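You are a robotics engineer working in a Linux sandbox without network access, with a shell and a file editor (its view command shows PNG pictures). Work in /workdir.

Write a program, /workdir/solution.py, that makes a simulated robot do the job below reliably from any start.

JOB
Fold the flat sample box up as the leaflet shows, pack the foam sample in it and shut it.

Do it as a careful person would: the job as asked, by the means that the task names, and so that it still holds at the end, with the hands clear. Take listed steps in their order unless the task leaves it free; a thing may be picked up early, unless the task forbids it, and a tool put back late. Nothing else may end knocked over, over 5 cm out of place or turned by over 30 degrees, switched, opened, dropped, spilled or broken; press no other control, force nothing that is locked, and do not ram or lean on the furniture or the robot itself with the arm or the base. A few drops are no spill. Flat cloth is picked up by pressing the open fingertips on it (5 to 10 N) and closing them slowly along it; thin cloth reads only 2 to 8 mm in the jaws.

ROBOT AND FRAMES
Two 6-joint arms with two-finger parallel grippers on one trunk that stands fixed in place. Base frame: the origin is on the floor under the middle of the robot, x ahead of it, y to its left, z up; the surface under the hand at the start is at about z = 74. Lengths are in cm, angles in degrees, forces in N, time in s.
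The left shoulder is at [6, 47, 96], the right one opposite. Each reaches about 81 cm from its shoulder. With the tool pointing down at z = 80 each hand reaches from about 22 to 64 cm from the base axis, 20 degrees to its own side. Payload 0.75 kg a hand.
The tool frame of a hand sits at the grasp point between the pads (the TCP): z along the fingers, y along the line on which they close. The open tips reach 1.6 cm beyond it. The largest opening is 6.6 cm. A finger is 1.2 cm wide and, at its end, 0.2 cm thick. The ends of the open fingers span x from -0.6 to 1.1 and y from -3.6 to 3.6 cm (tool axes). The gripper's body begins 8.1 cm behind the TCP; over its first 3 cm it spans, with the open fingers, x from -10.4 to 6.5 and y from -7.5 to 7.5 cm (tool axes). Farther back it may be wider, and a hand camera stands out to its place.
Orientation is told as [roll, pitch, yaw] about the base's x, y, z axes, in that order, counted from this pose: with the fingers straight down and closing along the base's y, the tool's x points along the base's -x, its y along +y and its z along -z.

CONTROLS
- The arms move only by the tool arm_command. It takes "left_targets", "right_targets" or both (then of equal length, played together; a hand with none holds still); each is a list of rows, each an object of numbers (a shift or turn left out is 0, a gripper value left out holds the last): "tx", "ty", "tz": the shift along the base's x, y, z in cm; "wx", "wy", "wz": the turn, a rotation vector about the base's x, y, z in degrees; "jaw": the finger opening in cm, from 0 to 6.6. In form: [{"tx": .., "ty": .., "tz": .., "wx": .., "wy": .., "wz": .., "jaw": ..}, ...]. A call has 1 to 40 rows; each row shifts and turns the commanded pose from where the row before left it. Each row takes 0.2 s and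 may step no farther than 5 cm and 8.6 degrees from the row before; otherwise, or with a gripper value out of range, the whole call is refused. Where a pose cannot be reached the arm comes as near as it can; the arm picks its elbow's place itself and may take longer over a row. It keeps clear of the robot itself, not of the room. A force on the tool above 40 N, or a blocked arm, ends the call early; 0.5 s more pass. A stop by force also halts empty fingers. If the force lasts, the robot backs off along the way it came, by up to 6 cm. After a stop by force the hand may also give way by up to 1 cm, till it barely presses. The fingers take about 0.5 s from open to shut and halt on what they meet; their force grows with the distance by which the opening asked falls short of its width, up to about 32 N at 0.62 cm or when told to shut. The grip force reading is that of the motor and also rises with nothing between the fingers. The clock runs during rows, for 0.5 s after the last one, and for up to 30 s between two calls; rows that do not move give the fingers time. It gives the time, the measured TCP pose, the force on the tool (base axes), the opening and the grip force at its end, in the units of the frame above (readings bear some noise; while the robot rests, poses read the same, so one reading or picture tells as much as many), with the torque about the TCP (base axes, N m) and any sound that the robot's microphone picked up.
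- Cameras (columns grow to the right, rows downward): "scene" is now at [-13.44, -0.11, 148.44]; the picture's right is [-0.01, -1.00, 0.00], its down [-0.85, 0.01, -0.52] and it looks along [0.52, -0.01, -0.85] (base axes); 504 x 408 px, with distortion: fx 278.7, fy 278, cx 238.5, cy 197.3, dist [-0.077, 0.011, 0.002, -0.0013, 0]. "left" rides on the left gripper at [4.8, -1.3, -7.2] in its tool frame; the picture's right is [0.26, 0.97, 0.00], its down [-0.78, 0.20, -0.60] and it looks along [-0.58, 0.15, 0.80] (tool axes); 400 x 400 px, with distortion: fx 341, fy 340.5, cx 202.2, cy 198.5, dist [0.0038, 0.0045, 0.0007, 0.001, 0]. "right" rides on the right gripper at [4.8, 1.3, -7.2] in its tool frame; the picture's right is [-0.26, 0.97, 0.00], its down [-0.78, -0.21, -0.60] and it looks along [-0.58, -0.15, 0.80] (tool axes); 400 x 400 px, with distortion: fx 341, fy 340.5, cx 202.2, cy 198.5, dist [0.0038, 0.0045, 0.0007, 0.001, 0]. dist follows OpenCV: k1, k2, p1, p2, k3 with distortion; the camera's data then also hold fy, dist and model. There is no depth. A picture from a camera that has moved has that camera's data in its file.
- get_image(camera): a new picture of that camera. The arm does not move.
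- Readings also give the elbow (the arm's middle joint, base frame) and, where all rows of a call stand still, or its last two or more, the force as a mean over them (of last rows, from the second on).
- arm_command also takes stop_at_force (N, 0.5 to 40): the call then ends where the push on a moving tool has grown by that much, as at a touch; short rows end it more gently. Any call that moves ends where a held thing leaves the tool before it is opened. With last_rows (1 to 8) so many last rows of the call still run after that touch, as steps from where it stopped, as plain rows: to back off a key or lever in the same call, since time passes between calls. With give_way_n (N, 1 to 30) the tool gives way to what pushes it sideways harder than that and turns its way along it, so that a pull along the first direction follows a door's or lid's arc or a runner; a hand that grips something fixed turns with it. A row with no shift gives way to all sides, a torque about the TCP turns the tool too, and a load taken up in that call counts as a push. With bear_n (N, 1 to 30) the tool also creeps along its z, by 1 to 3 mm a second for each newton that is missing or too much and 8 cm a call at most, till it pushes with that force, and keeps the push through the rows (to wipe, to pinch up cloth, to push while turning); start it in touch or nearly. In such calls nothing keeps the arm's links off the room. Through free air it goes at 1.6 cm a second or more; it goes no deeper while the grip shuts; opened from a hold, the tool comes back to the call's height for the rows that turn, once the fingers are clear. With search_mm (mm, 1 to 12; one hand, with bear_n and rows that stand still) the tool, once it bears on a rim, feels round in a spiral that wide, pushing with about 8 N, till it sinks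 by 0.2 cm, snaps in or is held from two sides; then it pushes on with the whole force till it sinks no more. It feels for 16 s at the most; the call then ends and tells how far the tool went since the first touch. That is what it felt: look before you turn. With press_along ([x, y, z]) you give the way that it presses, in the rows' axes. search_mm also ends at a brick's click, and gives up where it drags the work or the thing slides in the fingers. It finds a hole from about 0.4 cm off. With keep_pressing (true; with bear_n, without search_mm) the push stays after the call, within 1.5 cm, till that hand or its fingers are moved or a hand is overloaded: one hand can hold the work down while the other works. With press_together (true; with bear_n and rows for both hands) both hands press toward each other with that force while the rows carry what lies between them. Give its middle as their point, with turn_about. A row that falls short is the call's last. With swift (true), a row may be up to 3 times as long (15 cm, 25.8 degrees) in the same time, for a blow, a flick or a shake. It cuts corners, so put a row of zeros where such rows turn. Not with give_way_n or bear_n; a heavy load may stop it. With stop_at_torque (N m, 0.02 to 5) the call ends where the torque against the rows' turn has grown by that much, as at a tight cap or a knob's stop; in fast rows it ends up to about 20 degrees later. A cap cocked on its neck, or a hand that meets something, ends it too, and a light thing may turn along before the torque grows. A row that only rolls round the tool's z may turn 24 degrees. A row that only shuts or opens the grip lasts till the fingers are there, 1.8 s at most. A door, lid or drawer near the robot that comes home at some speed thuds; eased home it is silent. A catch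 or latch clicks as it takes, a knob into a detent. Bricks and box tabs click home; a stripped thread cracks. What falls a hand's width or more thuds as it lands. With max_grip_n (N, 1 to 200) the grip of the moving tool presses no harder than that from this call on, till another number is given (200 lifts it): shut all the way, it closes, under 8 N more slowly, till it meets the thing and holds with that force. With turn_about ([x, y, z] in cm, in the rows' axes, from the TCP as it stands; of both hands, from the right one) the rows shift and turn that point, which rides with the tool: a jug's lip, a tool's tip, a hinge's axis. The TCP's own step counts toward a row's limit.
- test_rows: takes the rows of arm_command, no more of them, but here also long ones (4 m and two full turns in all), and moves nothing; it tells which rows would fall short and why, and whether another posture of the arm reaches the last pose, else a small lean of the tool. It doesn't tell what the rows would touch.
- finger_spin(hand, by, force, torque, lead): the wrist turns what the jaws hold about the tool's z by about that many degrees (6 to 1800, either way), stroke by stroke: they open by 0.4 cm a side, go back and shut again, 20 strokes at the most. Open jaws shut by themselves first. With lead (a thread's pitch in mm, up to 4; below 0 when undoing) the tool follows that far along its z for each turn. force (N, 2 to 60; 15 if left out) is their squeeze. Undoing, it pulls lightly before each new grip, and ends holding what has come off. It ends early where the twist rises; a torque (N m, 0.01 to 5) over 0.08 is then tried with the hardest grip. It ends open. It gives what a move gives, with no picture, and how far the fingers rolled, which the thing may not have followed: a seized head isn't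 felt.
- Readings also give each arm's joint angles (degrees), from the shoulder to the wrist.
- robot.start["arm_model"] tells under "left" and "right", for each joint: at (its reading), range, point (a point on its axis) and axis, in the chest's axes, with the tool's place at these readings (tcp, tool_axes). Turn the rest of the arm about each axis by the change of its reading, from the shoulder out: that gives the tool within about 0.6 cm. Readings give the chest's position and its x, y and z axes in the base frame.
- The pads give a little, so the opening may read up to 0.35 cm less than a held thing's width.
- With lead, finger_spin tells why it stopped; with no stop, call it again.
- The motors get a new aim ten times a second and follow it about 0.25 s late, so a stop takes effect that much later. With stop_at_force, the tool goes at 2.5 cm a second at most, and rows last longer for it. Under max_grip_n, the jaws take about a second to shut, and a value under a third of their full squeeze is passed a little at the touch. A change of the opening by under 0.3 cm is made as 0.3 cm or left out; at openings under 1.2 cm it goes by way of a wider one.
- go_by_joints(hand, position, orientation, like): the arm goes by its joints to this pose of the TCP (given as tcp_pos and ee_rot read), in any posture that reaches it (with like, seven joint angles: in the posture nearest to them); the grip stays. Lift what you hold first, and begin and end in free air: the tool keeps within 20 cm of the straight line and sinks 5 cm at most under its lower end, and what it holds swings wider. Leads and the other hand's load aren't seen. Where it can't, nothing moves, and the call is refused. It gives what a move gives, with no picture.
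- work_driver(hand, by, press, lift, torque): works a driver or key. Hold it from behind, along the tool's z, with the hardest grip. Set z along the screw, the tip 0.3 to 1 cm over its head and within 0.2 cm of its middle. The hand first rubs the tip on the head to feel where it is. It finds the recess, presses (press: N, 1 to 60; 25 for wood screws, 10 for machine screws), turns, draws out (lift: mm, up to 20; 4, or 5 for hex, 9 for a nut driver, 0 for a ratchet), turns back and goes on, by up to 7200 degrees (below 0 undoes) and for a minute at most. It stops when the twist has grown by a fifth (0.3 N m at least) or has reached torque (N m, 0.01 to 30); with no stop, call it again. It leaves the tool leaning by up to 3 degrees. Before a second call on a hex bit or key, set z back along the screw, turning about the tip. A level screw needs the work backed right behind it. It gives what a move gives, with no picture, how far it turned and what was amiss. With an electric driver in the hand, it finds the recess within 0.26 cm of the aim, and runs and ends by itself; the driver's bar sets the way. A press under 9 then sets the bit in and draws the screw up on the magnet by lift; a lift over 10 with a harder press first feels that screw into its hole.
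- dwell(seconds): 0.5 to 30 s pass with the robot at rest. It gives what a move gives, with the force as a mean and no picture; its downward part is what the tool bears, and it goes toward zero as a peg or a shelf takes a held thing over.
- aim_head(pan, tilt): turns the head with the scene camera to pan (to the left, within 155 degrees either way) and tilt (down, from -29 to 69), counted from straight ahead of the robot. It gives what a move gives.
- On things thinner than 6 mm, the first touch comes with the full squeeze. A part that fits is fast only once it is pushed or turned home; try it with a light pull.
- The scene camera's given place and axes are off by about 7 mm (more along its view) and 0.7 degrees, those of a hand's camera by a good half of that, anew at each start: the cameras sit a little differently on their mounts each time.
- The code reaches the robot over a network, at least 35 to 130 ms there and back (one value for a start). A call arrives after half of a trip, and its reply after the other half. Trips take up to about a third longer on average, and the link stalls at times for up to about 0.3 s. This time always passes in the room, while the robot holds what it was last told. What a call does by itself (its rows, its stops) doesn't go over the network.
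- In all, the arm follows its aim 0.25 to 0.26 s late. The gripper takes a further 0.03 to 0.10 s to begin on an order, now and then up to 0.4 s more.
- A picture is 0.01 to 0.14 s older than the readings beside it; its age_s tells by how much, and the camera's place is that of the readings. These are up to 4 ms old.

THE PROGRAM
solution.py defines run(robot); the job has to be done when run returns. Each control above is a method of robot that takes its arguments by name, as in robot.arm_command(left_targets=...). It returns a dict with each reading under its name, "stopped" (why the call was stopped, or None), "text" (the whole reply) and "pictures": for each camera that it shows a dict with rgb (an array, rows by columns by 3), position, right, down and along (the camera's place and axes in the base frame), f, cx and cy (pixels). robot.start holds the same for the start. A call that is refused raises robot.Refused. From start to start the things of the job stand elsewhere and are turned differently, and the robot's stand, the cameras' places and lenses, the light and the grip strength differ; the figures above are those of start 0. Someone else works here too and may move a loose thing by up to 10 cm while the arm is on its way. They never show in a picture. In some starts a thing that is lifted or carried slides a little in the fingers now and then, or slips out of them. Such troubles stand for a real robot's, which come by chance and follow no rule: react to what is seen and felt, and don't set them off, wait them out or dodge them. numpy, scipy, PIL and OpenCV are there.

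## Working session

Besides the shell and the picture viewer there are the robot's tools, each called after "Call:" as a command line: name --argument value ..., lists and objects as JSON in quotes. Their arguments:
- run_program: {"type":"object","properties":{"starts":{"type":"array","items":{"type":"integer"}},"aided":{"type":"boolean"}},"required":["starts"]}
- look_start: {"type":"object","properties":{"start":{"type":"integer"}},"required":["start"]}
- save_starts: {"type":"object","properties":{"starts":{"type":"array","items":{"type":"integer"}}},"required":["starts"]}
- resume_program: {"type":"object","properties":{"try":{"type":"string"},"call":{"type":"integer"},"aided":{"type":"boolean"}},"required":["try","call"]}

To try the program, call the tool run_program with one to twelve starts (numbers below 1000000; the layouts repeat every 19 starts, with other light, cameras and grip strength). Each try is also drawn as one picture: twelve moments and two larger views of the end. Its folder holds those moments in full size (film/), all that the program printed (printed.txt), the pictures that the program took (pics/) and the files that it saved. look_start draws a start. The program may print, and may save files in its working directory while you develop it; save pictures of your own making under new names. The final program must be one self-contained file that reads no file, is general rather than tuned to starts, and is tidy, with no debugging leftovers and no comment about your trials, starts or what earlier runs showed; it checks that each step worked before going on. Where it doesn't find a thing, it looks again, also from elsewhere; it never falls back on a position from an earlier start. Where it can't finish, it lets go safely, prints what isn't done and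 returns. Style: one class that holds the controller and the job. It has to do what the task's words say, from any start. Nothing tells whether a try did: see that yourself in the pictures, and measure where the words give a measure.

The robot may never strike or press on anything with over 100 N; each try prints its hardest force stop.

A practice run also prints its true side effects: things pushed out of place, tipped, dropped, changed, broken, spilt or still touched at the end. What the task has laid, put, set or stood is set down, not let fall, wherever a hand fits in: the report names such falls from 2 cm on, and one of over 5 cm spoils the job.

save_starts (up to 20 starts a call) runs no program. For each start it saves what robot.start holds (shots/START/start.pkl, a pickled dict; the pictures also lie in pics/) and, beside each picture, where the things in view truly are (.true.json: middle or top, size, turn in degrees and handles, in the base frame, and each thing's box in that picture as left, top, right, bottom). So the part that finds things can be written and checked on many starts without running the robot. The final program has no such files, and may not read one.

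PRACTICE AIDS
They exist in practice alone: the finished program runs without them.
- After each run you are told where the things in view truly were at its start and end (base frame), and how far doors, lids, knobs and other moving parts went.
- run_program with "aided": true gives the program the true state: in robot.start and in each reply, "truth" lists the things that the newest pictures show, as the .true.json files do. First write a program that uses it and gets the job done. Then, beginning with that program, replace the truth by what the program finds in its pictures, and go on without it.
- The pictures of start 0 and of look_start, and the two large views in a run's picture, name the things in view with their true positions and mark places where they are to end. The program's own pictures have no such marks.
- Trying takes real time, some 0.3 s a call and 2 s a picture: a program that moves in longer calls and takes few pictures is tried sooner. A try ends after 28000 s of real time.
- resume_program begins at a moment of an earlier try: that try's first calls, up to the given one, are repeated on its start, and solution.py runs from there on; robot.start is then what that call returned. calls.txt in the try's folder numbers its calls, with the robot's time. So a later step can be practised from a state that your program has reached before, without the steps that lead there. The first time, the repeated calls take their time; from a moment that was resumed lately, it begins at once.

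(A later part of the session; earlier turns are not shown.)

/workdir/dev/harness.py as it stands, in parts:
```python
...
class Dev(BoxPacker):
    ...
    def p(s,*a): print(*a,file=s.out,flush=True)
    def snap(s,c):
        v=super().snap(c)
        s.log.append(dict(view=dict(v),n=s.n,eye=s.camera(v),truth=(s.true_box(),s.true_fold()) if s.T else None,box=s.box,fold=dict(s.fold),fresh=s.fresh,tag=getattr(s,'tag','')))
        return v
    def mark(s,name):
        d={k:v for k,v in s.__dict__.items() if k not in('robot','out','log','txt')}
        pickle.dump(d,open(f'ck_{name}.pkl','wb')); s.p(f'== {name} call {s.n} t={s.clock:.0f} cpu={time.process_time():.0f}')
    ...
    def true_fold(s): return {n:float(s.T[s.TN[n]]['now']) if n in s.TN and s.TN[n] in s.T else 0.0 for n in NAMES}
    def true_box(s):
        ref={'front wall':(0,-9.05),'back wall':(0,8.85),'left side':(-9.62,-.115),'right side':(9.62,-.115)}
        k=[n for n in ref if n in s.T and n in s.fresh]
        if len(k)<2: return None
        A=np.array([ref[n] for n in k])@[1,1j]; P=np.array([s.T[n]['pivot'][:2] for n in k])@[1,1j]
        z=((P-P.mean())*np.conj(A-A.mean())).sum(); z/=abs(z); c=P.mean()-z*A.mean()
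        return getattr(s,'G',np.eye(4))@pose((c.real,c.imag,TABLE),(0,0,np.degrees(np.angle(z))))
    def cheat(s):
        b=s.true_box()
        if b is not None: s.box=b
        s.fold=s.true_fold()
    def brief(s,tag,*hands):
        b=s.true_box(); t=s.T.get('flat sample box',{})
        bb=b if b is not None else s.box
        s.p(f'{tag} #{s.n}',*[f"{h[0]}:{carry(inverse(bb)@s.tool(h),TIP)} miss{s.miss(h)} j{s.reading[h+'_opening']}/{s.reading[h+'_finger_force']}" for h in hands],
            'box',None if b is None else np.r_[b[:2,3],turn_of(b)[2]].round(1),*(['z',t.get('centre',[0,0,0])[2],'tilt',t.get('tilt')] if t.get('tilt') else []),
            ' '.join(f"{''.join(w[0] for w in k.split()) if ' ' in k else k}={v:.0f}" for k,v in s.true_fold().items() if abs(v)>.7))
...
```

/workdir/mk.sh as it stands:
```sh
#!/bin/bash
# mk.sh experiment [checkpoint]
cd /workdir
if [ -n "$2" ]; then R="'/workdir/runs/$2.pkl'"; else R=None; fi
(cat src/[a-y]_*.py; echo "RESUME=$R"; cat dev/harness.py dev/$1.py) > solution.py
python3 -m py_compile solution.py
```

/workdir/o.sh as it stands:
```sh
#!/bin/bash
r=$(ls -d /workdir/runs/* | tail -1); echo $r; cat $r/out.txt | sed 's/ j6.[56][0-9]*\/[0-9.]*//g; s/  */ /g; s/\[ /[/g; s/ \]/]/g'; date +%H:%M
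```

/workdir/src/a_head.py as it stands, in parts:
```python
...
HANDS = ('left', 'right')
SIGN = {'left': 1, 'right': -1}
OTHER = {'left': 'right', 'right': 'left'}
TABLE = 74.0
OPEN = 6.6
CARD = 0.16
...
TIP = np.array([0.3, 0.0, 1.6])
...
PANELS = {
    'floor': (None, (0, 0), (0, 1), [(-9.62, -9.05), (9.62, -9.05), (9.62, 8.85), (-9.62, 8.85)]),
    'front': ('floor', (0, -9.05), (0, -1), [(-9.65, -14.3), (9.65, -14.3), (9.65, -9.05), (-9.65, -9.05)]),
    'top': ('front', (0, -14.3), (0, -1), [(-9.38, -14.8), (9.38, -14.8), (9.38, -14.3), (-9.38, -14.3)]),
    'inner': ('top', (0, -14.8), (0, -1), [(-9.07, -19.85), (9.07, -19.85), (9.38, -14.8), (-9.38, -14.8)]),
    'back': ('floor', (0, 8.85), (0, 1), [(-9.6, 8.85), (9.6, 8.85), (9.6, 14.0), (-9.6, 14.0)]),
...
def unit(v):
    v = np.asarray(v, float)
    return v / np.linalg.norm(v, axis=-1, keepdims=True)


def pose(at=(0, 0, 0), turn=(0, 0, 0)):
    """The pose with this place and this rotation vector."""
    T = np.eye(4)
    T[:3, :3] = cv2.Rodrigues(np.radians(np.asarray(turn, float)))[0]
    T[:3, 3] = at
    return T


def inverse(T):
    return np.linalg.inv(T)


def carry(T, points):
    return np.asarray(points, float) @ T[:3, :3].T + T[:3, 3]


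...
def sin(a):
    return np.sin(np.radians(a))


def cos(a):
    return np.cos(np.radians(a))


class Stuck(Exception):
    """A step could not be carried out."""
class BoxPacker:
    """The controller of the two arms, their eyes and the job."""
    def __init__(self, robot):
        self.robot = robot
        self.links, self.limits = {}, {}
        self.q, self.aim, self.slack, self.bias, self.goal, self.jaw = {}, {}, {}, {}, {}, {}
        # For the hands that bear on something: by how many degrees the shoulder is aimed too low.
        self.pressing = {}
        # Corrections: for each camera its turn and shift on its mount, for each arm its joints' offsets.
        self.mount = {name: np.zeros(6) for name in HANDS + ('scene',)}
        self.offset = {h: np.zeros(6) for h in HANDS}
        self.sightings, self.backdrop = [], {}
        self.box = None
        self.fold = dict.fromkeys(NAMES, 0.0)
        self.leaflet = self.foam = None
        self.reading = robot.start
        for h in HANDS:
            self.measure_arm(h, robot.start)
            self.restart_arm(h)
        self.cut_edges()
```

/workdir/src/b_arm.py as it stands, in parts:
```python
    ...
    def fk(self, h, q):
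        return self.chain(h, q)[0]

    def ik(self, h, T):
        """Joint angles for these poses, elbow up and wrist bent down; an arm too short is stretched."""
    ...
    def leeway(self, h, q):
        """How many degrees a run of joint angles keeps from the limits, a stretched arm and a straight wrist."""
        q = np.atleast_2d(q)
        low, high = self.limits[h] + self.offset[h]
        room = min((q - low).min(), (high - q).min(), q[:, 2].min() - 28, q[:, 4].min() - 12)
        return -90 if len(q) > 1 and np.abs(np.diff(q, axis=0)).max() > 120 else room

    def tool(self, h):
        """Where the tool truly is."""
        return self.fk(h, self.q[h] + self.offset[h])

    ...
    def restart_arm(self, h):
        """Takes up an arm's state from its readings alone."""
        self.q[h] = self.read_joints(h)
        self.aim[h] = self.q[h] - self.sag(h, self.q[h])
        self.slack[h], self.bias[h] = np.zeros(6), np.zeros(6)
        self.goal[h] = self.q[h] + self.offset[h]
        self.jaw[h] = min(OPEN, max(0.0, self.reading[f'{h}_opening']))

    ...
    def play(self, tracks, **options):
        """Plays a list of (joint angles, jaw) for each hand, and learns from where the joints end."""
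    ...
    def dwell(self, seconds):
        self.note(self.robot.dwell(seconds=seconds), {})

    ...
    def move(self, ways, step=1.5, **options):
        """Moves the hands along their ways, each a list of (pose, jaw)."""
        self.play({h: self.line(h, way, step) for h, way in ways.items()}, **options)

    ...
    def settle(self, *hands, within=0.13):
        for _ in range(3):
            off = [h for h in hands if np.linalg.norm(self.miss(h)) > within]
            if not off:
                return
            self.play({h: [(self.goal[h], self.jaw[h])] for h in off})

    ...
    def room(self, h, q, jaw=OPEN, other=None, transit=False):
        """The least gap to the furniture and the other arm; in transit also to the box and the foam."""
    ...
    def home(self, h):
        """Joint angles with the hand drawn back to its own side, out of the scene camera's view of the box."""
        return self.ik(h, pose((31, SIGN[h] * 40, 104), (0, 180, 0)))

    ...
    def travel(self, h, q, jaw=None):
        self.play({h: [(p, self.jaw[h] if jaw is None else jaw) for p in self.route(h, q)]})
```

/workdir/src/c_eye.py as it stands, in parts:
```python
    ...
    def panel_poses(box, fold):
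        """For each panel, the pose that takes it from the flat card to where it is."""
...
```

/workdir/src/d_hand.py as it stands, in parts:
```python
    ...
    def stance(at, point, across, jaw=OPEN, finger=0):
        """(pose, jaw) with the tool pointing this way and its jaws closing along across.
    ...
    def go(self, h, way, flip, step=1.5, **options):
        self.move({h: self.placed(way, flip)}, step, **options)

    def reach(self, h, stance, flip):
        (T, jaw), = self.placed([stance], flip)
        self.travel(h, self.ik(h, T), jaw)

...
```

Call:
resume_program --try "010_start4" --call 36 --aided true

```text
start 4: the program ran to its end; ended at 309 s after 206 calls; force stops 0; side effects: sample box is still touched; picture: runs/017_start4/film.png
truly, at the start (base frame, cm): flat sample box middle [36.2, 4.1, 74.1], turned 10.0 degrees; foam sample middle [36.8, -24.4, 75.7], turned 47.0 degrees; flat sample box inside top [36.2, 4.3, 74.2], turned 10.0 degrees; flat sample box inner wall middle [39.2, -12.8, 74.1], turned to -0.0 degrees (shut 90.0, open 0.0); flat sample box left front ear middle [26.2, -9.5, 74.1], turned to -0.0 degrees (shut 90.0, open 0.0); flat sample box wall top middle [38.7, -10.0, 74.1], turned to -0.0 degrees (shut 90.0, open 0.0); flat sample box front wall middle [38.2, -7.3, 74.1], turned to -0.0 degrees (shut 90.0, open 0.0); flat sample box back wall middle [34.1, 15.5, 74.1], turned to -0.0 degrees (shut 90.0, open 0.0); flat sample box left back ear middle [22.2, 13.3, 74.1], turned to 0.0 degrees (shut 90.0, open 0.0); flat sample box lid middle [32.1, 26.5, 74.1], turned to 0.0 degrees (shut 90.0, open 0.0); flat sample box right back ear middle [46.1, 17.6, 74.1], turned to 0.0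 degrees (shut 90.0, open 0.0); flat sample box left side middle [24.2, 2.0, 74.1], turned to 0.0 degrees (shut 90.0, open 0.0); flat sample box left lid wing middle [20.9, 24.9, 74.1], turned to 0.0 degrees (shut 90.0, open 0.0); flat sample box right side middle [48.2, 6.3, 74.1], turned to 0.0 degrees (shut 90.0, open 0.0); flat sample box right front ear middle [50.2, -5.2, 74.1], turned to -0.0 degrees (shut 90.0, open 0.0); flat sample box right lid wing middle [43.2, 28.9, 74.1], turned to 0.0 degrees (shut 90.0, open 0.0)
truly, at the end (base frame, cm): flat sample box middle [31.7, 8.0, 74.1], turned 11.0 degrees; foam sample middle [36.8, -24.4, 75.7], turned 47.0 degrees; flat sample box inside top [31.7, 8.1, 74.2], turned 11.0 degrees; flat sample box right side middle [43.7, 10.4, 74.4], turned to 6.1 degrees (shut 90.0, open 0.0); flat sample box front wall middle [34.0, -3.3, 74.1], turned to 0.0 degrees (shut 90.0, open 0.0); flat sample box left side middle [19.8, 5.6, 74.1], turned to 0.3 degrees (shut 90.0, open 0.0); flat sample box right back ear middle [41.4, 21.6, 74.4], turned to 0.1 degrees (shut 90.0, open 0.0); flat sample box wall top middle [34.5, -6.1, 74.1], turned to -0.0 degrees (shut 90.0, open 0.0); flat sample box back wall middle [29.5, 19.4, 74.1], turned to 0.1 degrees (shut 90.0, open 0.0); flat sample box left front ear middle [22.1, -5.8, 74.1], turned to -0.0 degrees (shut 90.0, open 0.0); flat sample box inner wall middle [35.1, -8.9, 74.1], turned to -0.0 degrees (shut 90.0, open 0.0); flat sample box right lid wing middle [38.4, 32.9, 74.1], turned to 0.0 degrees (shut 90.0, open 0.0); flat sample box lid middle [27.3, 30.3, 74.1], turned to -0.1 degrees (shut 90.0, open 0.0); leaflet for the sample box middle [70.5, 5.5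, 87.3], turned -93.0 degrees; flat sample box lid flap middle [25.2, 40.9, 74.1], turned to 0.0 degrees (shut 90.0, open 0.0)
truly, parts that move: flat sample box inner wall turns from 90 (shut) to 0 (open) degrees: -0 at the start, -0 to -0 on the way, -0 at the end; flat sample box left front ear turns from 90 (shut) to 0 (open) degrees: -0 at the start, -0 to -0 on the way, -0 at the end; flat sample box wall top turns from 90 (shut) to 0 (open) degrees: -0 at the start, -0 to -0 on the way, -0 at the end; flat sample box front wall turns from 90 (shut) to 0 (open) degrees: -0 at the start, -0 to -0 on the way, 0 at the end; flat sample box back wall turns from 90 (shut) to 0 (open) degrees: -0 at the start, -0 to 0.1 on the way, 0.1 at the end; flat sample box left back ear turns from 90 (shut) to 0 (open) degrees: 0 at the start, 0 to 0.2 on the way, 0.2 at the end; flat sample box lid turns from 90 (shut) to 0 (open) degrees: 0 at the start, -0.1 to 0 on the way, -0.1 at the end; flat sample box right back ear turns from 90 (shut) to 0 (open) degrees: 0 at the start, 0 to 0.2 on the way, 0.1 at the end
```

```bash
cd /workdir && ./o.sh
```

```text
/workdir/runs/017_start4
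hold #40 r:[-0.94 -1.8 0.5] miss[-0. -0.21 -0.13] box [35.6 4.1 9.6] 
dragged #41 r:[-2.24 -0.81 0.37] miss[-1.47 0.13 -0.] box [33. 6.8 6.9] 
== dragged call 41 t=106 cpu=1
flip 1
c 6 pre 0.3 lean 0 pr 0.4 st 1.5 | -0.06 [14.9 -0.03] [14.33 1.19] 0 0.1
c 6 pre 0.55 lean 0 pr 0.4 st 1.5 | 0.02 [14.86 0.03] [14. 1.37] 0 0.0
c 6 pre 0.8 lean 0 pr 0.4 st 1.5 | 0.01 [14.82 -0.01] [14.15 1.2] 0 0.0
c 12 pre 0.3 lean 0 pr 0.4 st 1.5 | 0.04 [14.82 0.03] [14.19 1.68] 0 0.3
c 12 pre 0.55 lean 0 pr 0.4 st 1.5 | 0.0 [14.79 0.04] [13.95 1.74] 0 0.0
c 12 pre 0.8 lean 0 pr 0.4 st 1.5 | 0.01 [14.83 0.06] [13.84 1.4] 0 0.0
c 20 pre 0.3 lean 0 pr 0.4 st 1.5 | 0.15 [14.87 0.06] [13.99 1.29] 1 1.1
c 20 pre 0.55 lean 0 pr 0.4 st 1.5 | -0.02 [14.84 0.06] [13.76 1.26] 1 0.9
 left at 0.8
c 20 pre 0.8 lean 0 pr 0.4 st 1.5 | 0.07 [14.83 0.08] [14.63 1.44] 16 0.2
c 10 pre 0.3 lean 10 pr 0.4 st 1.5 | 0.02 [14.83 0.05] [14.17 1.32] 2 1.5
c 10 pre 0.55 lean 10 pr 0.4 st 1.5 | 0.0 [14.81 0.04] [13.98 1.44] 1 1.1
c 10 pre 0.8 lean 10 pr 0.4 st 1.5 | -0.0 [14.81 0.24] [13.72 1.74] 0 0.4
flip 0
c 6 pre 0.3 lean 0 pr 0.4 st 1.5 | -0.02 [14.87 0.01] [14.68 1.44] 16 0.7
c 6 pre 0.55 lean 0 pr 0.4 st 1.5 | -0.02 [14.82 -0.01] [14.6 1.34] 16 1.3
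 left at 1.4
c 6 pre 0.8 lean 0 pr 0.4 st 1.5 | -0.02 [14.83 0.] [14.52 1.59] 20 4.1
 left at 3.9
c 12 pre 0.3 lean 0 pr 0.4 st 1.5 | 0.04 [14.91 0.03] [14.53 1.34] 18 4.8
 left at 3.9
c 12 pre 0.55 lean 0 pr 0.4 st 1.5 | -0.02 [14.72 -0.02] [14.4 1.48] 21 4.9
 left at 4.2
c 12 pre 0.8 lean 0 pr 0.4 st 1.5 | -0.02 [14.71 0.] [14.37 1.65] 23 5.9
 left at 5.1
c 20 pre 0.3 lean 0 pr 0.4 st 1.5 | 0.59 [14.74 0.36] [14.47 2.34] 7 7.0
 left at 5.0
c 20 pre 0.55 lean 0 pr 0.4 st 1.5 | 0.02 [14.71 0.05] [14.36 1.43] 20 6.4
 left at 5.1
c 20 pre 0.8 lean 0 pr 0.4 st 1.5 | 0.07 [14.67 0.18] [14.29 1.73] 24 6.3
 left at 5.5
c 10 pre 0.3 lean 10 pr 0.4 st 1.5 | 0.03 [14.78 0.06] [14.42 1.57] 22 7.1
 left at 5.3
c 10 pre 0.55 lean 10 pr 0.4 st 1.5 | 0.04 [14.74 0.1] [14.35 1.73] 25 7.1
 left at 5.7
c 10 pre 0.8 lean 10 pr 0.4 st 1.5 | 0.01 [14.73 0.08] [14.32 1.71] 25 7.3
 left at 6.1
end #242 box [31.2 8. 10.5] fs=6
end 242 308.8
19:26
```

```bash
cd /workdir && cat > dev/x3.py <<'EOF'
def side(d,h,s,y,chisel,pre,lean,flip,press=.4,step=1.5,rise=.8,grip=0):
    across=np.array([s*cos(chisel),0,-sin(chisel)]); point=np.array([-s*sin(chisel)*cos(lean),-SIGN[h]*sin(lean),-cos(chisel)*cos(lean)])
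    sole=0.48*abs(sin(lean))+0.2*max(0,sin(chisel))
    S=lambda u,z,j=OPEN:d.stance((s*(9.62+u),y,z+sole),point,across,j,1)
    L=5.16
    def tip():
        T=inverse(d.true_box())@d.tool(h); j=d.reading[h+'_opening']
        P=carry(T,[(x,(-1 if flip else 1)*j/2,1.6) for x in (-.18,.78)]); return P[P[:,2].argmin()][::2]
    if flip!=getattr(d,'fl',None): d.reach(h,S(L+1.5,3),flip); d.fl=flip
    d.go(h,[S(L+.6,.8)],flip); d.settle(h); d.cheat(); a0=d.true_fold()['far side']
    d.pressing[h]=press; d.go(h,[S(L+.6,0)],flip,.5); t0=tip()
    if grip:
        d.go(h,[S(L-.1,0)],flip,.5); d.play({h:[(d.goal[h],0)]*5},max_grip_n=grip); t1=tip(); j=(d.reading[h+'_opening'],d.reading[h+'_finger_force'])
        d.pressing[h]=0; d.go(h,[(S(L-.1,rise)[0],0)],flip,step)
    else:
        d.go(h,[S(L-pre,0)],flip,.5); t1=tip(); j=''
        d.pressing[h]=0; d.go(h,[S(L-pre,rise)],flip,step)
    a=d.true_fold()['far side']; t2=tip()
    d.pressing.pop(h); d.go(h,[S(L+.8,rise+.3)],flip); b=d.true_fold()['far side']
    d.p('from',a0,'grip',grip,j,'st',step,'|',t0[1].round(2),t1,t2,round(a,1),round(b,1))
    if b>.15:
        d.go(h,[S(L-1,1.3)],flip); d.pressing[h]=.6; d.go(h,[S(L-1,.1)],flip); d.pressing.pop(h); d.go(h,[S(L-1,1)],flip)
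def main(d):
    h='left'; d.snap('scene'); d.cheat()
    for flip in (0,1):
        d.p('flip',flip)
        for k in range(3):
            side(d,h,1,-1,10,.6,0,flip)
            side(d,h,1,-1,10,.6,0,flip,step=.12)
        for k in range(2):
            side(d,h,1,-1,10,.6,0,flip,grip=3,step=.4)
            side(d,h,1,-1,10,.6,0,flip,grip=6,step=.4)
    d.brief('end')
EOF
./mk.sh x3 017_start4/ck_dragged
```

```text
(no output)
```

Call:
resume_program --try "017_start4" --call 41 --aided true

```text
start 4: the program ran to its end; ended at 300 s after 180 calls; force stops 0; side effects: sample box is still touched; picture: runs/018_start4/film.png
truly, at the start (base frame, cm): flat sample box middle [36.2, 4.1, 74.1], turned 10.0 degrees; foam sample middle [36.8, -24.4, 75.7], turned 47.0 degrees; flat sample box inside top [36.2, 4.3, 74.2], turned 10.0 degrees; flat sample box inner wall middle [39.2, -12.8, 74.1], turned to -0.0 degrees (shut 90.0, open 0.0); flat sample box left front ear middle [26.2, -9.5, 74.1], turned to -0.0 degrees (shut 90.0, open 0.0); flat sample box wall top middle [38.7, -10.0, 74.1], turned to -0.0 degrees (shut 90.0, open 0.0); flat sample box front wall middle [38.2, -7.3, 74.1], turned to -0.0 degrees (shut 90.0, open 0.0); flat sample box back wall middle [34.1, 15.5, 74.1], turned to -0.0 degrees (shut 90.0, open 0.0); flat sample box left back ear middle [22.2, 13.3, 74.1], turned to 0.0 degrees (shut 90.0, open 0.0); flat sample box lid middle [32.1, 26.5, 74.1], turned to 0.0 degrees (shut 90.0, open 0.0); flat sample box right back ear middle [46.1, 17.6, 74.1], turned to 0.0 degrees (shut 90.0, open 0.0); flat sample box left side middle [24.2, 2.0, 74.1], turned to 0.0 degrees (shut 90.0, open 0.0); flat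 sample box left lid wing middle [20.9, 24.9, 74.1], turned to 0.0 degrees (shut 90.0, open 0.0); flat sample box right side middle [48.2, 6.3, 74.1], turned to 0.0 degrees (shut 90.0, open 0.0); flat sample box right front ear middle [50.2, -5.2, 74.1], turned to -0.0 degrees (shut 90.0, open 0.0); flat sample box right lid wing middle [43.2, 28.9, 74.1], turned to 0.0 degrees (shut 90.0, open 0.0)
truly, at the end (base frame, cm): flat sample box middle [31.3, 8.1, 74.1], turned 12.0 degrees; foam sample middle [36.8, -24.4, 75.7], turned 47.0 degrees; flat sample box inside top [31.3, 8.2, 74.2], turned 12.0 degrees; flat sample box right side middle [43.3, 10.6, 74.1], turned to 0.0 degrees (shut 90.0, open 0.0); flat sample box front wall middle [33.7, -3.2, 74.1], turned to 0.0 degrees (shut 90.0, open 0.0); flat sample box left side middle [19.4, 5.6, 74.1], turned to 0.3 degrees (shut 90.0, open 0.0); flat sample box right back ear middle [40.9, 21.9, 74.1], turned to 0.5 degrees (shut 90.0, open 0.0); flat sample box wall top middle [34.3, -6.0, 74.1], turned to -0.0 degrees (shut 90.0, open 0.0); flat sample box back wall middle [28.9, 19.4, 74.1], turned to 0.0 degrees (shut 90.0, open 0.0); flat sample box left front ear middle [21.8, -5.8, 74.1], turned to 0.0 degrees (shut 90.0, open 0.0); flat sample box inner wall middle [34.8, -8.7, 74.1], turned to -0.0 degrees (shut 90.0, open 0.0); flat sample box right lid wing middle [37.6, 33.1, 74.1], turned to 0.0 degrees (shut 90.0, open 0.0); flat sample box lid middle [26.6, 30.4, 74.1], turned to -0.0 degrees (shut 90.0, open 0.0); leaflet for the sample box middle [70.5, 5.5, 87.3], turned -93.0 degrees; flat sample box lid flap middle [24.4, 41.0, 74.1], turned to 0.0 degrees (shut 90.0, open 0.0)
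truly, parts that move: flat sample box inner wall turns from 90 (shut) to 0 (open) degrees: -0 at the start, -0 to -0 on the way, -0 at the end; flat sample box left front ear turns from 90 (shut) to 0 (open) degrees: -0 at the start, -0 to -0 on the way, 0 at the end; flat sample box wall top turns from 90 (shut) to 0 (open) degrees: -0 at the start, -0 to -0 on the way, -0 at the end; flat sample box front wall turns from 90 (shut) to 0 (open) degrees: -0 at the start, -0 to 0.1 on the way, 0 at the end; flat sample box back wall turns from 90 (shut) to 0 (open) degrees: -0 at the start, -0 to 0.1 on the way, 0 at the end; flat sample box left back ear turns from 90 (shut) to 0 (open) degrees: 0 at the start, 0 to 0.2 on the way, 0.2 at the end; flat sample box lid turns from 90 (shut) to 0 (open) degrees: 0 at the start, -0.1 to 0 on the way, -0 at the end; flat sample box right back ear turns from 90 (shut) to 0 (open) degrees: 0 at the start, 0 to 0.6 on the way, 0.5 at the end
```

```bash
cd /workdir && ./o.sh
```

```text
/workdir/runs/018_start4
flip 0
from 0.2 grip 0 st 1.5 | 0.22 [14.83 -0.01] [14.5 0.75] 0.5 0.5
from 0.0 grip 0 st 0.12 | 0.07 [14.85 0.01] [14.34 0.9] 0.1 0.1
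from 0.1 grip 0 st 1.5 | 0.02 [14.8 0.01] [14.81 0.56] 5.9 0.1
from 0.1 grip 0 st 0.12 | 0.02 [14.81 0.06] [14.78 0.51] 6.2 0.1
from 0.1 grip 0 st 1.5 | 0.26 [14.79 0.03] [14.83 0.57] 5.8 0.3
from 0.0 grip 0 st 0.12 | 0.02 [14.82 0.03] [14.78 0.62] 6.5 0.2
from 0.0 grip 3 (4.79, 0.0) st 0.4 | 0.0 [13.79 0.53] [12.73 0.97] 1.2 1.2
from 0.0 grip 6 (4.94, 3.4) st 0.4 | -0.04 [14.79 0.04] [13.59 0.68] 0.4 0.4
from 0.0 grip 3 (5.97, 2.2) st 0.4 | -0.0 [14.83 0.09] [14.74 0.78] 8.6 0.0
from 0.0 grip 6 (5.17, 3.6) st 0.4 | 0.19 [14.8 0.31] [13.84 1.15] 0.0 0.0
flip 1
from 0.0 grip 0 st 1.5 | 0.02 [14.81 -0.03] [14.75 0.71] 7.7 0.1
from 0.1 grip 0 st 0.12 | 0.02 [14.8 0.02] [14.73 0.79] 8.7 0.0
from 0.0 grip 0 st 1.5 | -0.02 [14.79 0.04] [14.14 0.75] 0.4 0.4
from 0.0 grip 0 st 0.12 | -0.02 [14.78 0.02] [14.78 0.61] 6.5 0.1
from 0.1 grip 0 st 1.5 | 0.02 [14.8 0.12] [14.37 0.92] 0.0 0.0
from 0.0 grip 0 st 0.12 | -0.02 [14.81 0.01] [14.74 0.81] 8.7 0.0
from 0.0 grip 3 (6.0, 2.5) st 0.4 | 0.02 [14.78 0.07] [13.5 1.01] 0.4 0.4
from 0.0 grip 6 (5.09, 3.4) st 0.4 | 0.01 [14.81 0.29] [12.72 1.66] 0.9 0.9
from 0.0 grip 3 (6.12, 2.4) st 0.4 | -0.03 [14.82 0.03] [13.49 1.17] 0.0 0.0
from 0.0 grip 6 (3.99, 3.7) st 0.4 | 0.01 [14.72 0.65] [12.87 1.24] 0.0 0.0
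end #221 box [30.8 8.1 11.] 
end 221 299.9
19:33
```

```bash
cd /workdir && cat > dev/x3.py <<'EOF'
def side(d,h,s,y,chisel,pre,lean,flip,press=.4,step=.12):
    across=np.array([s*cos(chisel),0,-sin(chisel)]); point=np.array([-s*sin(chisel)*cos(lean),-SIGN[h]*sin(lean),-cos(chisel)*cos(lean)])
    sole=0.48*abs(sin(lean))+0.2*max(0,sin(chisel))
    S=lambda u,z,j=OPEN:d.stance((s*(9.62+u),y,z+sole),point,across,j,1)
    L=5.16
    def tip():
        T=inverse(d.true_box())@d.tool(h); j=d.reading[h+'_opening']
        P=carry(T,[(x,(-1 if flip else 1)*j/2,1.6) for x in (-.18,.78)]); return P[P[:,2].argmin()][::2]
    if flip!=getattr(d,'fl',None): d.reach(h,S(L+1.5,3),flip); d.fl=flip
    d.cheat(); a0=d.true_fold()['far side']; d.go(h,[S(L+.6,.5)],flip)
    d.pressing[h]=press; d.go(h,[S(L+.6,0)],flip,.5); t0=tip()
    d.go(h,[S(L-pre,0)],flip,.5); t1=tip(); a1=d.true_fold()['far side']
    d.pressing[h]=0; d.go(h,[S(L-pre,.6)],flip,step); a=d.true_fold()['far side']; t2=tip()
    if a>2: d.go(h,[S(L-pre-.13,1.25)],flip,step)
    a2=d.true_fold()['far side']; t3=tip()
    d.pressing.pop(h); d.go(h,[S(L+.8,1.5)],flip); b=d.true_fold()['far side']
    d.p('c',chisel,'pre',pre,'l',lean,'pr',press,'from',a0,'|',t1,round(a1,1),t2[1].round(2),round(a,1),t3[1].round(2),round(a2,1),round(b,1))
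    if b>.25:
        d.go(h,[S(L-1,1.3)],flip); d.pressing[h]=.6; d.go(h,[S(L-1,.1)],flip); d.pressing.pop(h); d.go(h,[S(L-1,1),S(L+.6,1)],flip)
def main(d):
    h='left'; d.snap('scene'); d.cheat()
    for k in range(4):
        for c in (5,15):
            for pre in (.35,.65,1.0):
                side(d,h,1,-1,c,pre,0,k%2)
    d.brief('end')
EOF
./mk.sh x3 017_start4/ck_dragged
```

```text
(no output)
```

Call:
resume_program --try "017_start4" --call 41 --aided true

```text
start 4: the program ran to its end; ended at 327 s after 179 calls; force stops 0; side effects: sample box is still touched; picture: runs/019_start4/film.png
truly, at the start (base frame, cm): flat sample box middle [36.2, 4.1, 74.1], turned 10.0 degrees; foam sample middle [36.8, -24.4, 75.7], turned 47.0 degrees; flat sample box inside top [36.2, 4.3, 74.2], turned 10.0 degrees; flat sample box inner wall middle [39.2, -12.8, 74.1], turned to -0.0 degrees (shut 90.0, open 0.0); flat sample box left front ear middle [26.2, -9.5, 74.1], turned to -0.0 degrees (shut 90.0, open 0.0); flat sample box wall top middle [38.7, -10.0, 74.1], turned to -0.0 degrees (shut 90.0, open 0.0); flat sample box front wall middle [38.2, -7.3, 74.1], turned to -0.0 degrees (shut 90.0, open 0.0); flat sample box back wall middle [34.1, 15.5, 74.1], turned to -0.0 degrees (shut 90.0, open 0.0); flat sample box left back ear middle [22.2, 13.3, 74.1], turned to 0.0 degrees (shut 90.0, open 0.0); flat sample box lid middle [32.1, 26.5, 74.1], turned to 0.0 degrees (shut 90.0, open 0.0); flat sample box right back ear middle [46.1, 17.6, 74.1], turned to 0.0 degrees (shut 90.0, open 0.0); flat sample box left side middle [24.2, 2.0, 74.1], turned to 0.0 degrees (shut 90.0, open 0.0); flat sample box left lid wing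 middle [20.9, 24.9, 74.1], turned to 0.0 degrees (shut 90.0, open 0.0); flat sample box right side middle [48.2, 6.3, 74.1], turned to 0.0 degrees (shut 90.0, open 0.0); flat sample box right front ear middle [50.2, -5.2, 74.1], turned to -0.0 degrees (shut 90.0, open 0.0); flat sample box right lid wing middle [43.2, 28.9, 74.1], turned to 0.0 degrees (shut 90.0, open 0.0)
truly, at the end (base frame, cm): flat sample box middle [31.5, 8.1, 74.1], turned 12.0 degrees; foam sample middle [36.8, -24.4, 75.7], turned 47.0 degrees; flat sample box inside top [31.5, 8.2, 74.2], turned 12.0 degrees; flat sample box right side middle [43.4, 10.6, 74.1], turned to 0.0 degrees (shut 90.0, open 0.0); flat sample box front wall middle [33.9, -3.2, 74.1], turned to 0.0 degrees (shut 90.0, open 0.0); flat sample box left side middle [19.5, 5.6, 74.1], turned to 0.3 degrees (shut 90.0, open 0.0); flat sample box right back ear middle [41.1, 21.9, 74.1], turned to 0.2 degrees (shut 90.0, open 0.0); flat sample box wall top middle [34.5, -6.0, 74.1], turned to -0.0 degrees (shut 90.0, open 0.0); flat sample box back wall middle [29.1, 19.4, 74.1], turned to 0.0 degrees (shut 90.0, open 0.0); flat sample box left front ear middle [22.0, -5.8, 74.1], turned to -0.0 degrees (shut 90.0, open 0.0); flat sample box inner wall middle [35.0, -8.7, 74.1], turned to -0.0 degrees (shut 90.0, open 0.0); flat sample box right lid wing middle [37.8, 33.1, 74.1], turned to 0.0 degrees (shut 90.0, open 0.0); flat sample box lid middle [26.8, 30.4, 74.1], turned to -0.0 degrees (shut 90.0, open 0.0); leaflet for the sample box middle [70.5, 5.5, 87.3], turned -93.0 degrees; flat sample box lid flap middle [24.6, 41.0, 74.1], turned to 0.0 degrees (shut 90.0, open 0.0)
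truly, parts that move: flat sample box inner wall turns from 90 (shut) to 0 (open) degrees: -0 at the start, -0 to -0 on the way, -0 at the end; flat sample box left front ear turns from 90 (shut) to 0 (open) degrees: -0 at the start, -0 to -0 on the way, -0 at the end; flat sample box wall top turns from 90 (shut) to 0 (open) degrees: -0 at the start, -0 to -0 on the way, -0 at the end; flat sample box front wall turns from 90 (shut) to 0 (open) degrees: -0 at the start, -0 to -0 on the way, 0 at the end; flat sample box back wall turns from 90 (shut) to 0 (open) degrees: -0 at the start, -0 to 0.1 on the way, 0 at the end; flat sample box left back ear turns from 90 (shut) to 0 (open) degrees: 0 at the start, 0 to 0.2 on the way, 0.2 at the end; flat sample box lid turns from 90 (shut) to 0 (open) degrees: 0 at the start, -0.1 to 0 on the way, -0 at the end; flat sample box right back ear turns from 90 (shut) to 0 (open) degrees: 0 at the start, 0 to 0.2 on the way, 0.2 at the end
```

```bash
cd /workdir && ./o.sh | sort -s -k2,2n -k4,4n
```

```text
/workdir/runs/019_start4
end #220 box [31. 8.1 11.] 
19:41
c 5 pre 0.35 l 0 pr 0.4 from 0.2 | [14.86 0.] -0.0 0.57 1.1 0.57 1.1 1.1
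c 5 pre 0.35 l 0 pr 0.4 from 0.0 | [14.86 0.] 0.0 0.42 4.8 0.79 0.0 0.0
c 5 pre 0.35 l 0 pr 0.4 from 0.0 | [14.88 -0.03] 0.0 0.42 4.6 0.89 5.4 0.0
c 5 pre 0.35 l 0 pr 0.4 from 0.0 | [14.82 -0.01] 0.0 0.39 0.9 0.39 0.9 0.9
c 5 pre 0.65 l 0 pr 0.4 from 0.0 | [14.85 -0.01] 0.0 0.13 1.7 0.13 1.7 0.9
c 5 pre 0.65 l 0 pr 0.4 from 0.0 | [14.78 -0.] 0.0 0.37 4.3 0.94 10.6 0.0
c 5 pre 0.65 l 0 pr 0.4 from 0.0 | [14.8 -0.02] 0.0 0.57 6.0 1.11 12.1 0.0
c 5 pre 0.65 l 0 pr 0.4 from 0.0 | [14.79 -0.02] 0.0 0.73 8.1 1.15 0.0 0.0
c 5 pre 1.0 l 0 pr 0.4 from 0.0 | [14.79 -0.04] 0.0 0.44 4.8 0.97 10.7 0.0
c 5 pre 1.0 l 0 pr 0.4 from 0.0 | [14.79 -0.02] 0.0 0.42 5.2 0.92 10.2 0.0
c 5 pre 1.0 l 0 pr 0.4 from 0.0 | [14.82 0.11] 0.7 0.67 7.4 1.23 13.7 0.0
c 5 pre 1.0 l 0 pr 0.4 from 0.0 | [14.82 -0.01] 0.0 0.76 8.5 0.9 0.0 0.0
c 15 pre 0.35 l 0 pr 0.4 from 0.0 | [14.85 0.] 0.0 0.32 2.6 0.83 1.1 1.1
c 15 pre 0.35 l 0 pr 0.4 from 0.0 | [14.83 0.05] 0.0 0.27 0.0 0.27 0.0 0.0
c 15 pre 0.35 l 0 pr 0.4 from 0.0 | [14.85 0.1] 0.0 0.44 0.8 0.44 0.8 0.8
c 15 pre 0.35 l 0 pr 0.4 from 0.0 | [14.83 0.04] 0.0 0.36 1.0 0.36 1.0 1.0
c 15 pre 0.65 l 0 pr 0.4 from 0.0 | [14.83 0.03] 0.0 0.51 5.0 0.9 0.6 0.6
c 15 pre 0.65 l 0 pr 0.4 from 0.0 | [14.81 0.05] 0.0 0.48 0.6 0.48 0.6 0.6
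c 15 pre 0.65 l 0 pr 0.4 from 0.0 | [14.8 0.06] 0.0 0.27 0.3 0.27 0.3 0.3
c 15 pre 0.65 l 0 pr 0.4 from 0.0 | [14.8 0.07] 0.0 0.58 5.6 0.85 0.5 0.5
c 15 pre 1.0 l 0 pr 0.4 from 0.0 | [14.83 0.15] 0.5 0.67 0.5 0.67 0.5 0.5
c 15 pre 1.0 l 0 pr 0.4 from 0.0 | [14.79 0.05] 0.0 0.52 0.5 0.52 0.5 0.5
c 15 pre 1.0 l 0 pr 0.4 from 0.0 | [14.79 0.04] 0.0 0.46 0.4 0.46 0.4 0.4
c 15 pre 1.0 l 0 pr 0.4 from 0.0 | [14.78 0.13] 0.5 0.59 0.5 0.59 0.5 0.5
end 220 326.8
```

```bash
cd /workdir
cat > src/d_hand.py <<'EOF'
    # ------------------------------------------------------------------ handling

    def crease(self, name, along):
        """A frame on this panel's crease: x leads on from its parent, z is the way it folds."""
        parent, at, way, _ = PANELS[name]
        at = (at[0], along) if way[0] else (along, at[1])
        T = pose((*at, CARD / 2), (0, 0, np.degrees(np.arctan2(way[1], way[0]))))
        return self.panel_poses(self.box, self.fold)[parent] @ T

    @staticmethod
    def stance(at, point, across, jaw=OPEN, finger=0):
        """(pose, jaw) with the tool pointing this way and its jaws closing along across.

        With finger 0 the spot midway between the fingertips is at the given place; with 1 or -1
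        the inner edge of the fingertip on that side of across.
        """
        y = unit(across)
        z = unit(point - y * (y @ point))
        T = np.eye(4)
        T[:3, :3] = np.transpose([np.cross(y, z), y, z])
        T[:3, 3] = np.asarray(at, float) - T[:3, :3] @ (TIP + [0, finger * jaw / 2, 0])
        return T, jaw

    def placed(self, h, frame, way):
        """A way in this frame as one in the room, with the hand's fingers swapped if so chosen."""
        swap = pose((2 * TIP[0], 0, 0), (0, 0, 180)) if self.flip[h] else np.eye(4)
        return [(frame @ T @ swap, jaw) for T, jaw in way]

    def merit(self, h, frame, way, other=None):
        """How much room this way leaves, with the fingers the better way round; that way is chosen."""
        merits = []
        for self.flip[h] in (0, 1):
            q = self.ik(h, [T for T, _ in self.placed(h, frame, way)])
            merits.append(min(self.leeway(h, q) / 3, self.room(h, q, other=other)))
        self.flip[h] = int(np.argmax(merits))
        return max(merits)

    def approach(self, h, frame, way):
        """Travels to the start of a way."""
        if self.merit(h, frame, way) < 0:
            raise Stuck(f'the {h} hand has no room')
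        T, jaw = self.placed(h, frame, way)[0]
        self.travel(h, self.ik(h, T), jaw)

    def go(self, h, frame, way, step=1.5):
        self.move({h: self.placed(h, frame, way)}, step)

    def fingertip(self, h, frame, finger=0):
        """Where a fingertip is in this frame."""
        side = finger * (-1 if self.flip[h] else 1) * self.reading[f'{h}_opening'] / 2
        return carry(inverse(frame) @ self.tool(h), TIP + [0, side, 0])

    def holding_way(self, h, at, lean=32):
        """Both fingertips come down on the floor at this spot, with the tool leaning to its own side."""
        point = (0, -SIGN[h] * sin(lean), -cos(lean))
        return [self.stance((*at, CARD + 0.48 * sin(lean) + z), point, (1, 0, 0)) for z in (8, 1, 0)]

    def hold(self, h, at, push=1.4):
        way = self.holding_way(h, at)
        self.approach(h, self.box, way)
        self.go(h, self.box, way[1:2], 2.5)
        self.settle(h)
        self.pressing[h] = 0
        self.go(h, self.box, way[2:], 0.6)
        self.pressing[h] = push
        self.play({h: [(self.goal[h], OPEN)]})

    def lift_off(self, h, by=8):
        self.pressing.pop(h, None)
        self.move({h: [(pose((0, 0, by)) @ self.fk(h, self.goal[h]), self.jaw[h])]}, 2.5)

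    def chisel(self, u, z, tilt=5, lean=0, jaw=OPEN):
        """In a crease's frame: the outer finger's tip at (u, z), its face sloping outward by tilt."""
        point = (-sin(tilt) * cos(lean), -sin(lean), -cos(tilt) * cos(lean))
        return self.stance((u, 0, z + 0.48 * abs(sin(lean))), point, (cos(tilt), 0, -sin(tilt)), jaw, 1)

    def sweep_way(self, length, angles, lean, tilt=5):
        """The outer finger's face takes a panel by its edge through these angles, then its tip pushes it over."""
        way = []
        for a in angles:
            if a <= 90:
                u, z = length * cos(a) - sin(tilt) - 0.3 * cos(a), max(length * sin(a) - 1.1, 0.1)
            else:
                u, z = (length - 1.1) * cos(a) + CARD / 2, (length - 1.1) * sin(a) - cos(a) * CARD / 2
            way.append(self.chisel(u, z, tilt * np.clip((130 - a) / 40, 0, 1), lean * np.clip((a - 30) / 60, 0, 1)))
        return way

    def pry(self, h, name, along, length):
        """Lifts a panel that lies on the table by pressing a fingertip on its edge, so that it stays ajar."""
        frame, table = self.crease(name, along), -CARD / 2
        self.go(h, frame, [self.chisel(length + 0.8, 0.6)])
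        self.settle(h)
        self.pressing[h] = 0.4
        self.go(h, frame, [self.chisel(length + 0.8, table)], 0.5)
        self.go(h, frame, [self.chisel(length - 0.9, table)], 0.5)
        del self.pressing[h]
        arc = [self.chisel((length - 0.9) * cos(a), table + length * sin(a)) for a in (8, 16, 24, 32, 40)]
        self.go(h, frame, arc, 0.19)
        held = np.hypot(*self.fingertip(h, frame, 1)[::2])
        self.go(h, frame, [self.chisel(length + 0.8, length * sin(40))])
        return held
EOF
sed -i "s/        self.pressing = {}/        self.pressing = {}\n        self.flip = dict.fromkeys(HANDS, 0)/" src/a_head.py
cat > dev/off.py <<'EOF'
import sys,pickle,glob,types,numpy as np
np.set_printoptions(precision=1,suppress=True,linewidth=220)
src=''.join(open(f).read() for f in sorted(glob.glob('/workdir/src/[a-y]_*.py')))
exec(compile(src,'src','exec'),globals())
def mk(n=4):
    class R: start=pickle.load(open(f'/workdir/shots/{n}/start.pkl','rb'))
    b=BoxPacker(R)
    for h in HANDS: b.goal[h]=b.home(h)
    return b
def fmap(b,f,xs=range(27,43,2),ys=range(-12,17,4),yaws=(-10,0,10,20,30)):
    print('      '+'   '.join(f'yaw {w:3d} y={ys[0]}..{ys[-1]}'.ljust(3*len(ys)) for w in yaws))
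    for x in xs:
        row=[]
        for w in yaws:
            s=''
            for y in ys:
                b.box=pose((x,y,TABLE),(0,0,w))
                for h in HANDS: b.goal[h]=b.home(h)
                m=f(); s+='  .' if m<0 else f'{min(m,9):3.0f}'
            row.append(s)
        print(f'x={x:3d}',' | '.join(row))
def held(b,h,at):
    way=b.holding_way(h,at); m=b.merit(h,b.box,way); b.goal[h]=b.ik(h,b.placed(h,b.box,way)[-1][0]); return m
EOF
cat > /tmp/t.py <<'EOF'
exec(open('/workdir/dev/off.py').read())
b=mk(); b.leaflet=pose((50.2,8,TABLE),(0,0,0))
for name,h,y,hy in (('far side','right',-5,6),('far side','left',5,-6),('near side','right',-6,6),('near side','left',5,-6)):
    def f():
        m=held(b,OTHER[h],(0,hy)); lean=20*SIGN[h]*(1 if 'far' in name else -1)
        return min(m,b.merit(h,b.crease(name,y),[b.chisel(6,0)]+b.sweep_way(5.16,(30,90,150),lean)))
    print(name,h); fmap(b,f)
EOF
python3 /tmp/t.py
```

```text
far side right
      yaw -10 y=-12..16          yaw   0 y=-12..16          yaw  10 y=-12..16          yaw  20 y=-12..16          yaw  30 y=-12..16       
x= 27   2  3  3  4  4  2  .  . |   2  2  2  2  2  .  .  . |   0  .  .  .  .  .  .  . |   .  .  .  .  .  .  .  . |   .  .  .  .  .  .  .  .
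x= 29   3  3  4  4  4  1  .  . |   4  3  3  3  1  .  .  . |   2  1  .  0  .  .  .  . |   0  .  .  .  .  .  .  . |   .  .  .  .  .  .  .  .
x= 31   4  3  2  2  2  .  .  . |   3  1  1  1  .  .  .  . |   0  0  0  0  .  .  .  . |   0  .  .  .  .  .  .  . |   1  .  .  .  .  .  .  .
x= 33   4  2  0  0  0  .  .  . |   2  .  .  .  .  .  .  . |   .  .  .  .  .  .  .  . |   .  .  .  .  .  .  .  . |   .  .  .  .  .  .  .  .
x= 35   3  1  .  .  .  .  .  . |   2  .  .  .  .  .  .  . |   .  .  .  .  .  .  .  . |   .  .  .  .  .  .  .  . |   .  .  .  .  .  .  .  .
x= 37   1  1  .  .  .  .  .  . |   0  .  .  .  .  .  .  . |   .  .  .  .  .  .  .  . |   .  .  .  .  .  .  .  . |   .  .  .  .  .  .  .  .
x= 39   .  .  .  .  .  .  .  . |   .  .  .  .  .  .  .  . |   .  .  .  .  .  .  .  . |   .  .  .  .  .  .  .  . |   .  .  .  .  .  .  .  .
x= 41   .  .  .  .  .  .  .  . |   .  .  .  .  .  .  .  . |   .  .  .  .  .  .  .  . |   .  .  .  .  .  .  .  . |   .  .  .  .  .  .  .  .
far side left
      yaw -10 y=-12..16          yaw   0 y=-12..16          yaw  10 y=-12..16          yaw  20 y=-12..16          yaw  30 y=-12..16       
x= 27   .  .  .  .  .  .  0  0 |   .  .  2  2  2  2  2  2 |   .  2  4  4  3  3  2  2 |   1  3  3  3  2  1  0  0 |   2  2  2  2  1  0  .  .
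x= 29   .  .  .  0  .  1  2  2 |   .  .  1  3  3  3  3  3 |   .  1  4  4  4  3  3  3 |   .  3  4  4  3  2  1  1 |   3  4  4  3  2  1  .  .
x= 31   .  .  .  0  0  0  0  0 |   .  .  .  1  1  1  1  1 |   .  .  2  2  2  2  2  2 |   .  2  4  4  3  2  2  2 |   1  4  4  4  2  1  0  .
x= 33   .  .  .  .  .  .  .  . |   .  .  .  .  .  .  .  . |   .  .  0  0  0  0  0  0 |   .  1  2  2  2  2  2  2 |   .  3  4  4  3  2  1  .
x= 35   .  .  .  .  .  .  .  . |   .  .  .  .  .  .  .  . |   .  .  .  .  .  .  .  . |   .  .  .  .  .  .  .  . |   .  2  2  2  2  2  2  .
x= 37   .  .  .  .  .  .  .  . |   .  .  .  .  .  .  .  . |   .  .  .  .  .  .  .  . |   .  .  .  .  .  .  .  . |   .  .  0  0  0  0  .  .
x= 39   .  .  .  .  .  .  .  . |   .  .  .  .  .  .  .  . |   .  .  .  .  .  .  .  . |   .  .  .  .  .  .  .  . |   .  .  .  .  .  .  .  .
x= 41   .  .  .  .  .  .  .  . |   .  .  .  .  .  .  .  . |   .  .  .  .  .  .  .  . |   .  .  .  .  .  .  .  . |   .  .  .  .  .  .  .  .
near side right
      yaw -10 y=-12..16          yaw   0 y=-12..16          yaw  10 y=-12..16          yaw  20 y=-12..16          yaw  30 y=-12..16       
x= 27   .  .  .  .  .  .  .  . |   .  .  .  .  .  .  .  . |   .  .  .  .  .  .  .  . |   .  .  .  .  .  .  .  . |   .  .  .  .  .  .  .  .
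x= 29   .  .  .  .  .  .  .  . |   .  .  .  .  .  .  .  . |   .  .  .  .  .  .  .  . |   .  .  .  .  .  .  .  . |   .  .  .  .  .  .  .  .
x= 31   .  .  .  .  .  .  .  . |   .  .  .  .  .  .  .  . |   .  .  .  .  .  .  .  . |   .  .  .  .  .  .  .  . |   .  .  .  .  .  .  .  .
x= 33   .  .  .  .  .  .  .  . |   .  .  .  .  .  .  .  . |   .  .  .  .  .  .  .  . |   .  .  .  .  .  .  .  . |   1  .  .  .  .  .  .  .
x= 35   .  .  .  .  .  .  .  . |   .  .  .  .  .  .  .  . |   .  .  .  .  .  .  .  . |   0  0  .  .  .  0  0  0 |   2  .  .  .  .  .  .  0
x= 37   .  .  .  .  .  .  .  . |   .  .  .  .  .  .  .  . |   1  1  1  1  1  1  1  1 |   2  1  0  .  0  1  2  1 |   2  0  .  .  .  .  .  .
x= 39   1  1  1  1  1  1  1  . |   1  1  1  1  1  1  1  . |   2  2  2  2  2  2  2  2 |   4  2  1  0  1  1  2  . |   3  1  .  .  .  .  .  .
x= 41   2  2  2  2  2  2  1  . |   3  3  3  3  3  3  3  . |   4  4  4  4  4  4  4  . |   4  3  2  1  1  2  2  . |   3  2  .  .  .  .  .  .
near side left
      yaw -10 y=-12..16          yaw   0 y=-12..16          yaw  10 y=-12..16          yaw  20 y=-12..16          yaw  30 y=-12..16       
x= 27   .  .  .  .  .  .  .  . |   .  .  .  .  .  .  .  . |   .  .  .  .  .  .  .  . |   .  .  .  .  .  .  .  . |   .  .  .  .  .  .  .  .
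x= 29   .  .  .  .  .  .  .  . |   .  .  .  .  .  .  .  . |   .  .  .  .  .  .  .  . |   .  .  .  .  .  .  .  . |   .  .  .  .  .  .  .  .
x= 31   .  .  .  .  .  .  .  . |   .  .  .  .  .  .  .  . |   .  .  .  .  .  .  .  . |   .  .  .  .  .  .  .  . |   .  .  .  .  .  .  .  .
x= 33   .  .  .  .  .  .  .  . |   .  .  .  .  .  .  .  . |   .  .  .  .  .  .  .  . |   .  .  .  .  .  .  .  . |   .  .  .  .  .  .  .  .
x= 35   .  .  .  .  .  .  .  . |   .  .  .  .  .  .  .  . |   .  .  .  .  .  .  .  . |   .  .  .  .  .  .  .  . |   .  .  .  .  .  .  .  .
x= 37   0  0  0  0  0  0  0  0 |   .  .  .  .  .  .  .  . |   .  .  .  .  .  .  .  . |   .  .  .  .  .  .  .  . |   .  .  .  .  .  .  .  .
x= 39   2  2  2  2  2  2  2  2 |   1  1  1  1  1  1  1  1 |   1  1  1  1  1  1  1  1 |   .  1  1  1  1  1  1  . |   .  .  1  1  1  1  .  .
x= 41   3  4  4  4  4  4  4  3 |   3  3  3  3  3  3  3  2 |   .  3  2  2  2  2  2  . |   .  1  0  0  0  0  .  . |   .  .  .  .  .  .  .  .
```

```bash
cd /workdir && cat > dev/x5.py <<'EOF'
def side(d,h,name,y):
    L=5.16; lean=20*SIGN[h]*(1 if 'far' in name else -1)
    d.cheat(); d.approach(h,d.crease(name,y),[d.chisel(L+.8,6),d.chisel(L+.8,0)]+d.sweep_way(L,(30,90,150),lean))
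    for k in range(6):
        d.cheat()
        if d.fold[name]>10: break
        r=d.pry(h,name,y,L); d.brief(f'pry {r:.2f}',h)
    F=d.crease(name,y); a=d.fold[name]
    d.go(h,F,[d.chisel(L+.8,max(.1,L*sin(a)-1.1))]); d.go(h,F,d.sweep_way(L,np.arange(a,91,15),lean),.8); d.brief('90',h)
    d.go(h,F,d.sweep_way(L,(110,130,150),lean),.8); d.brief('150',h); d.dwell(5); d.brief('held',h)
    d.go(h,F,d.sweep_way(L,(130,110,80,60),lean)+[d.chisel(3,8,0,lean)],1.5); d.brief('free',h)
def main(d):
    d.snap('scene'); d.cheat(); d.flip['right']=0
    side(d,'left','far side',4)
    d.lift_off('right'); d.travel('right',d.home('right')); d.snap('scene'); d.cheat(); d.mark('far')
    h='left'; up=np.array([0,-sin(20),-cos(20)])
    P=lambda z,j,dx=0:d.stance((9.62+dx,3,z),up,(1,0,0),j)
    d.approach(h,d.box,[P(8,4),P(2.5,4)])
    d.go(h,d.box,[P(2.5,4)]); d.settle(h); d.go(h,d.box,[P(2.5,0)]); d.brief('pinch',h)
    for z in (1.5,4):
        d.go(h,d.box,[P(2.5+z,0,-z*z/48)],1); d.brief(f'lift {z}',h); d.p(d.T['flat sample box'])
    d.go(h,d.box,[P(2.5,0)],1); d.brief('down',h)
    B=pose((39,3,TABLE),(0,0,10)); d.go(h,B,[P(2.6,0)],1); d.settle(h); d.go(h,B,[P(2.6,4),P(8,4)]); d.snap('scene'); d.brief('dragged',h); d.cheat()
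    d.hold(h,(0,6)); d.brief('hold',h)
    side(d,'right','near side',-5); d.snap('scene'); d.mark('sides')
EOF
./mk.sh x5 017_start4/ck_dragged
```

```text
(no output)
```

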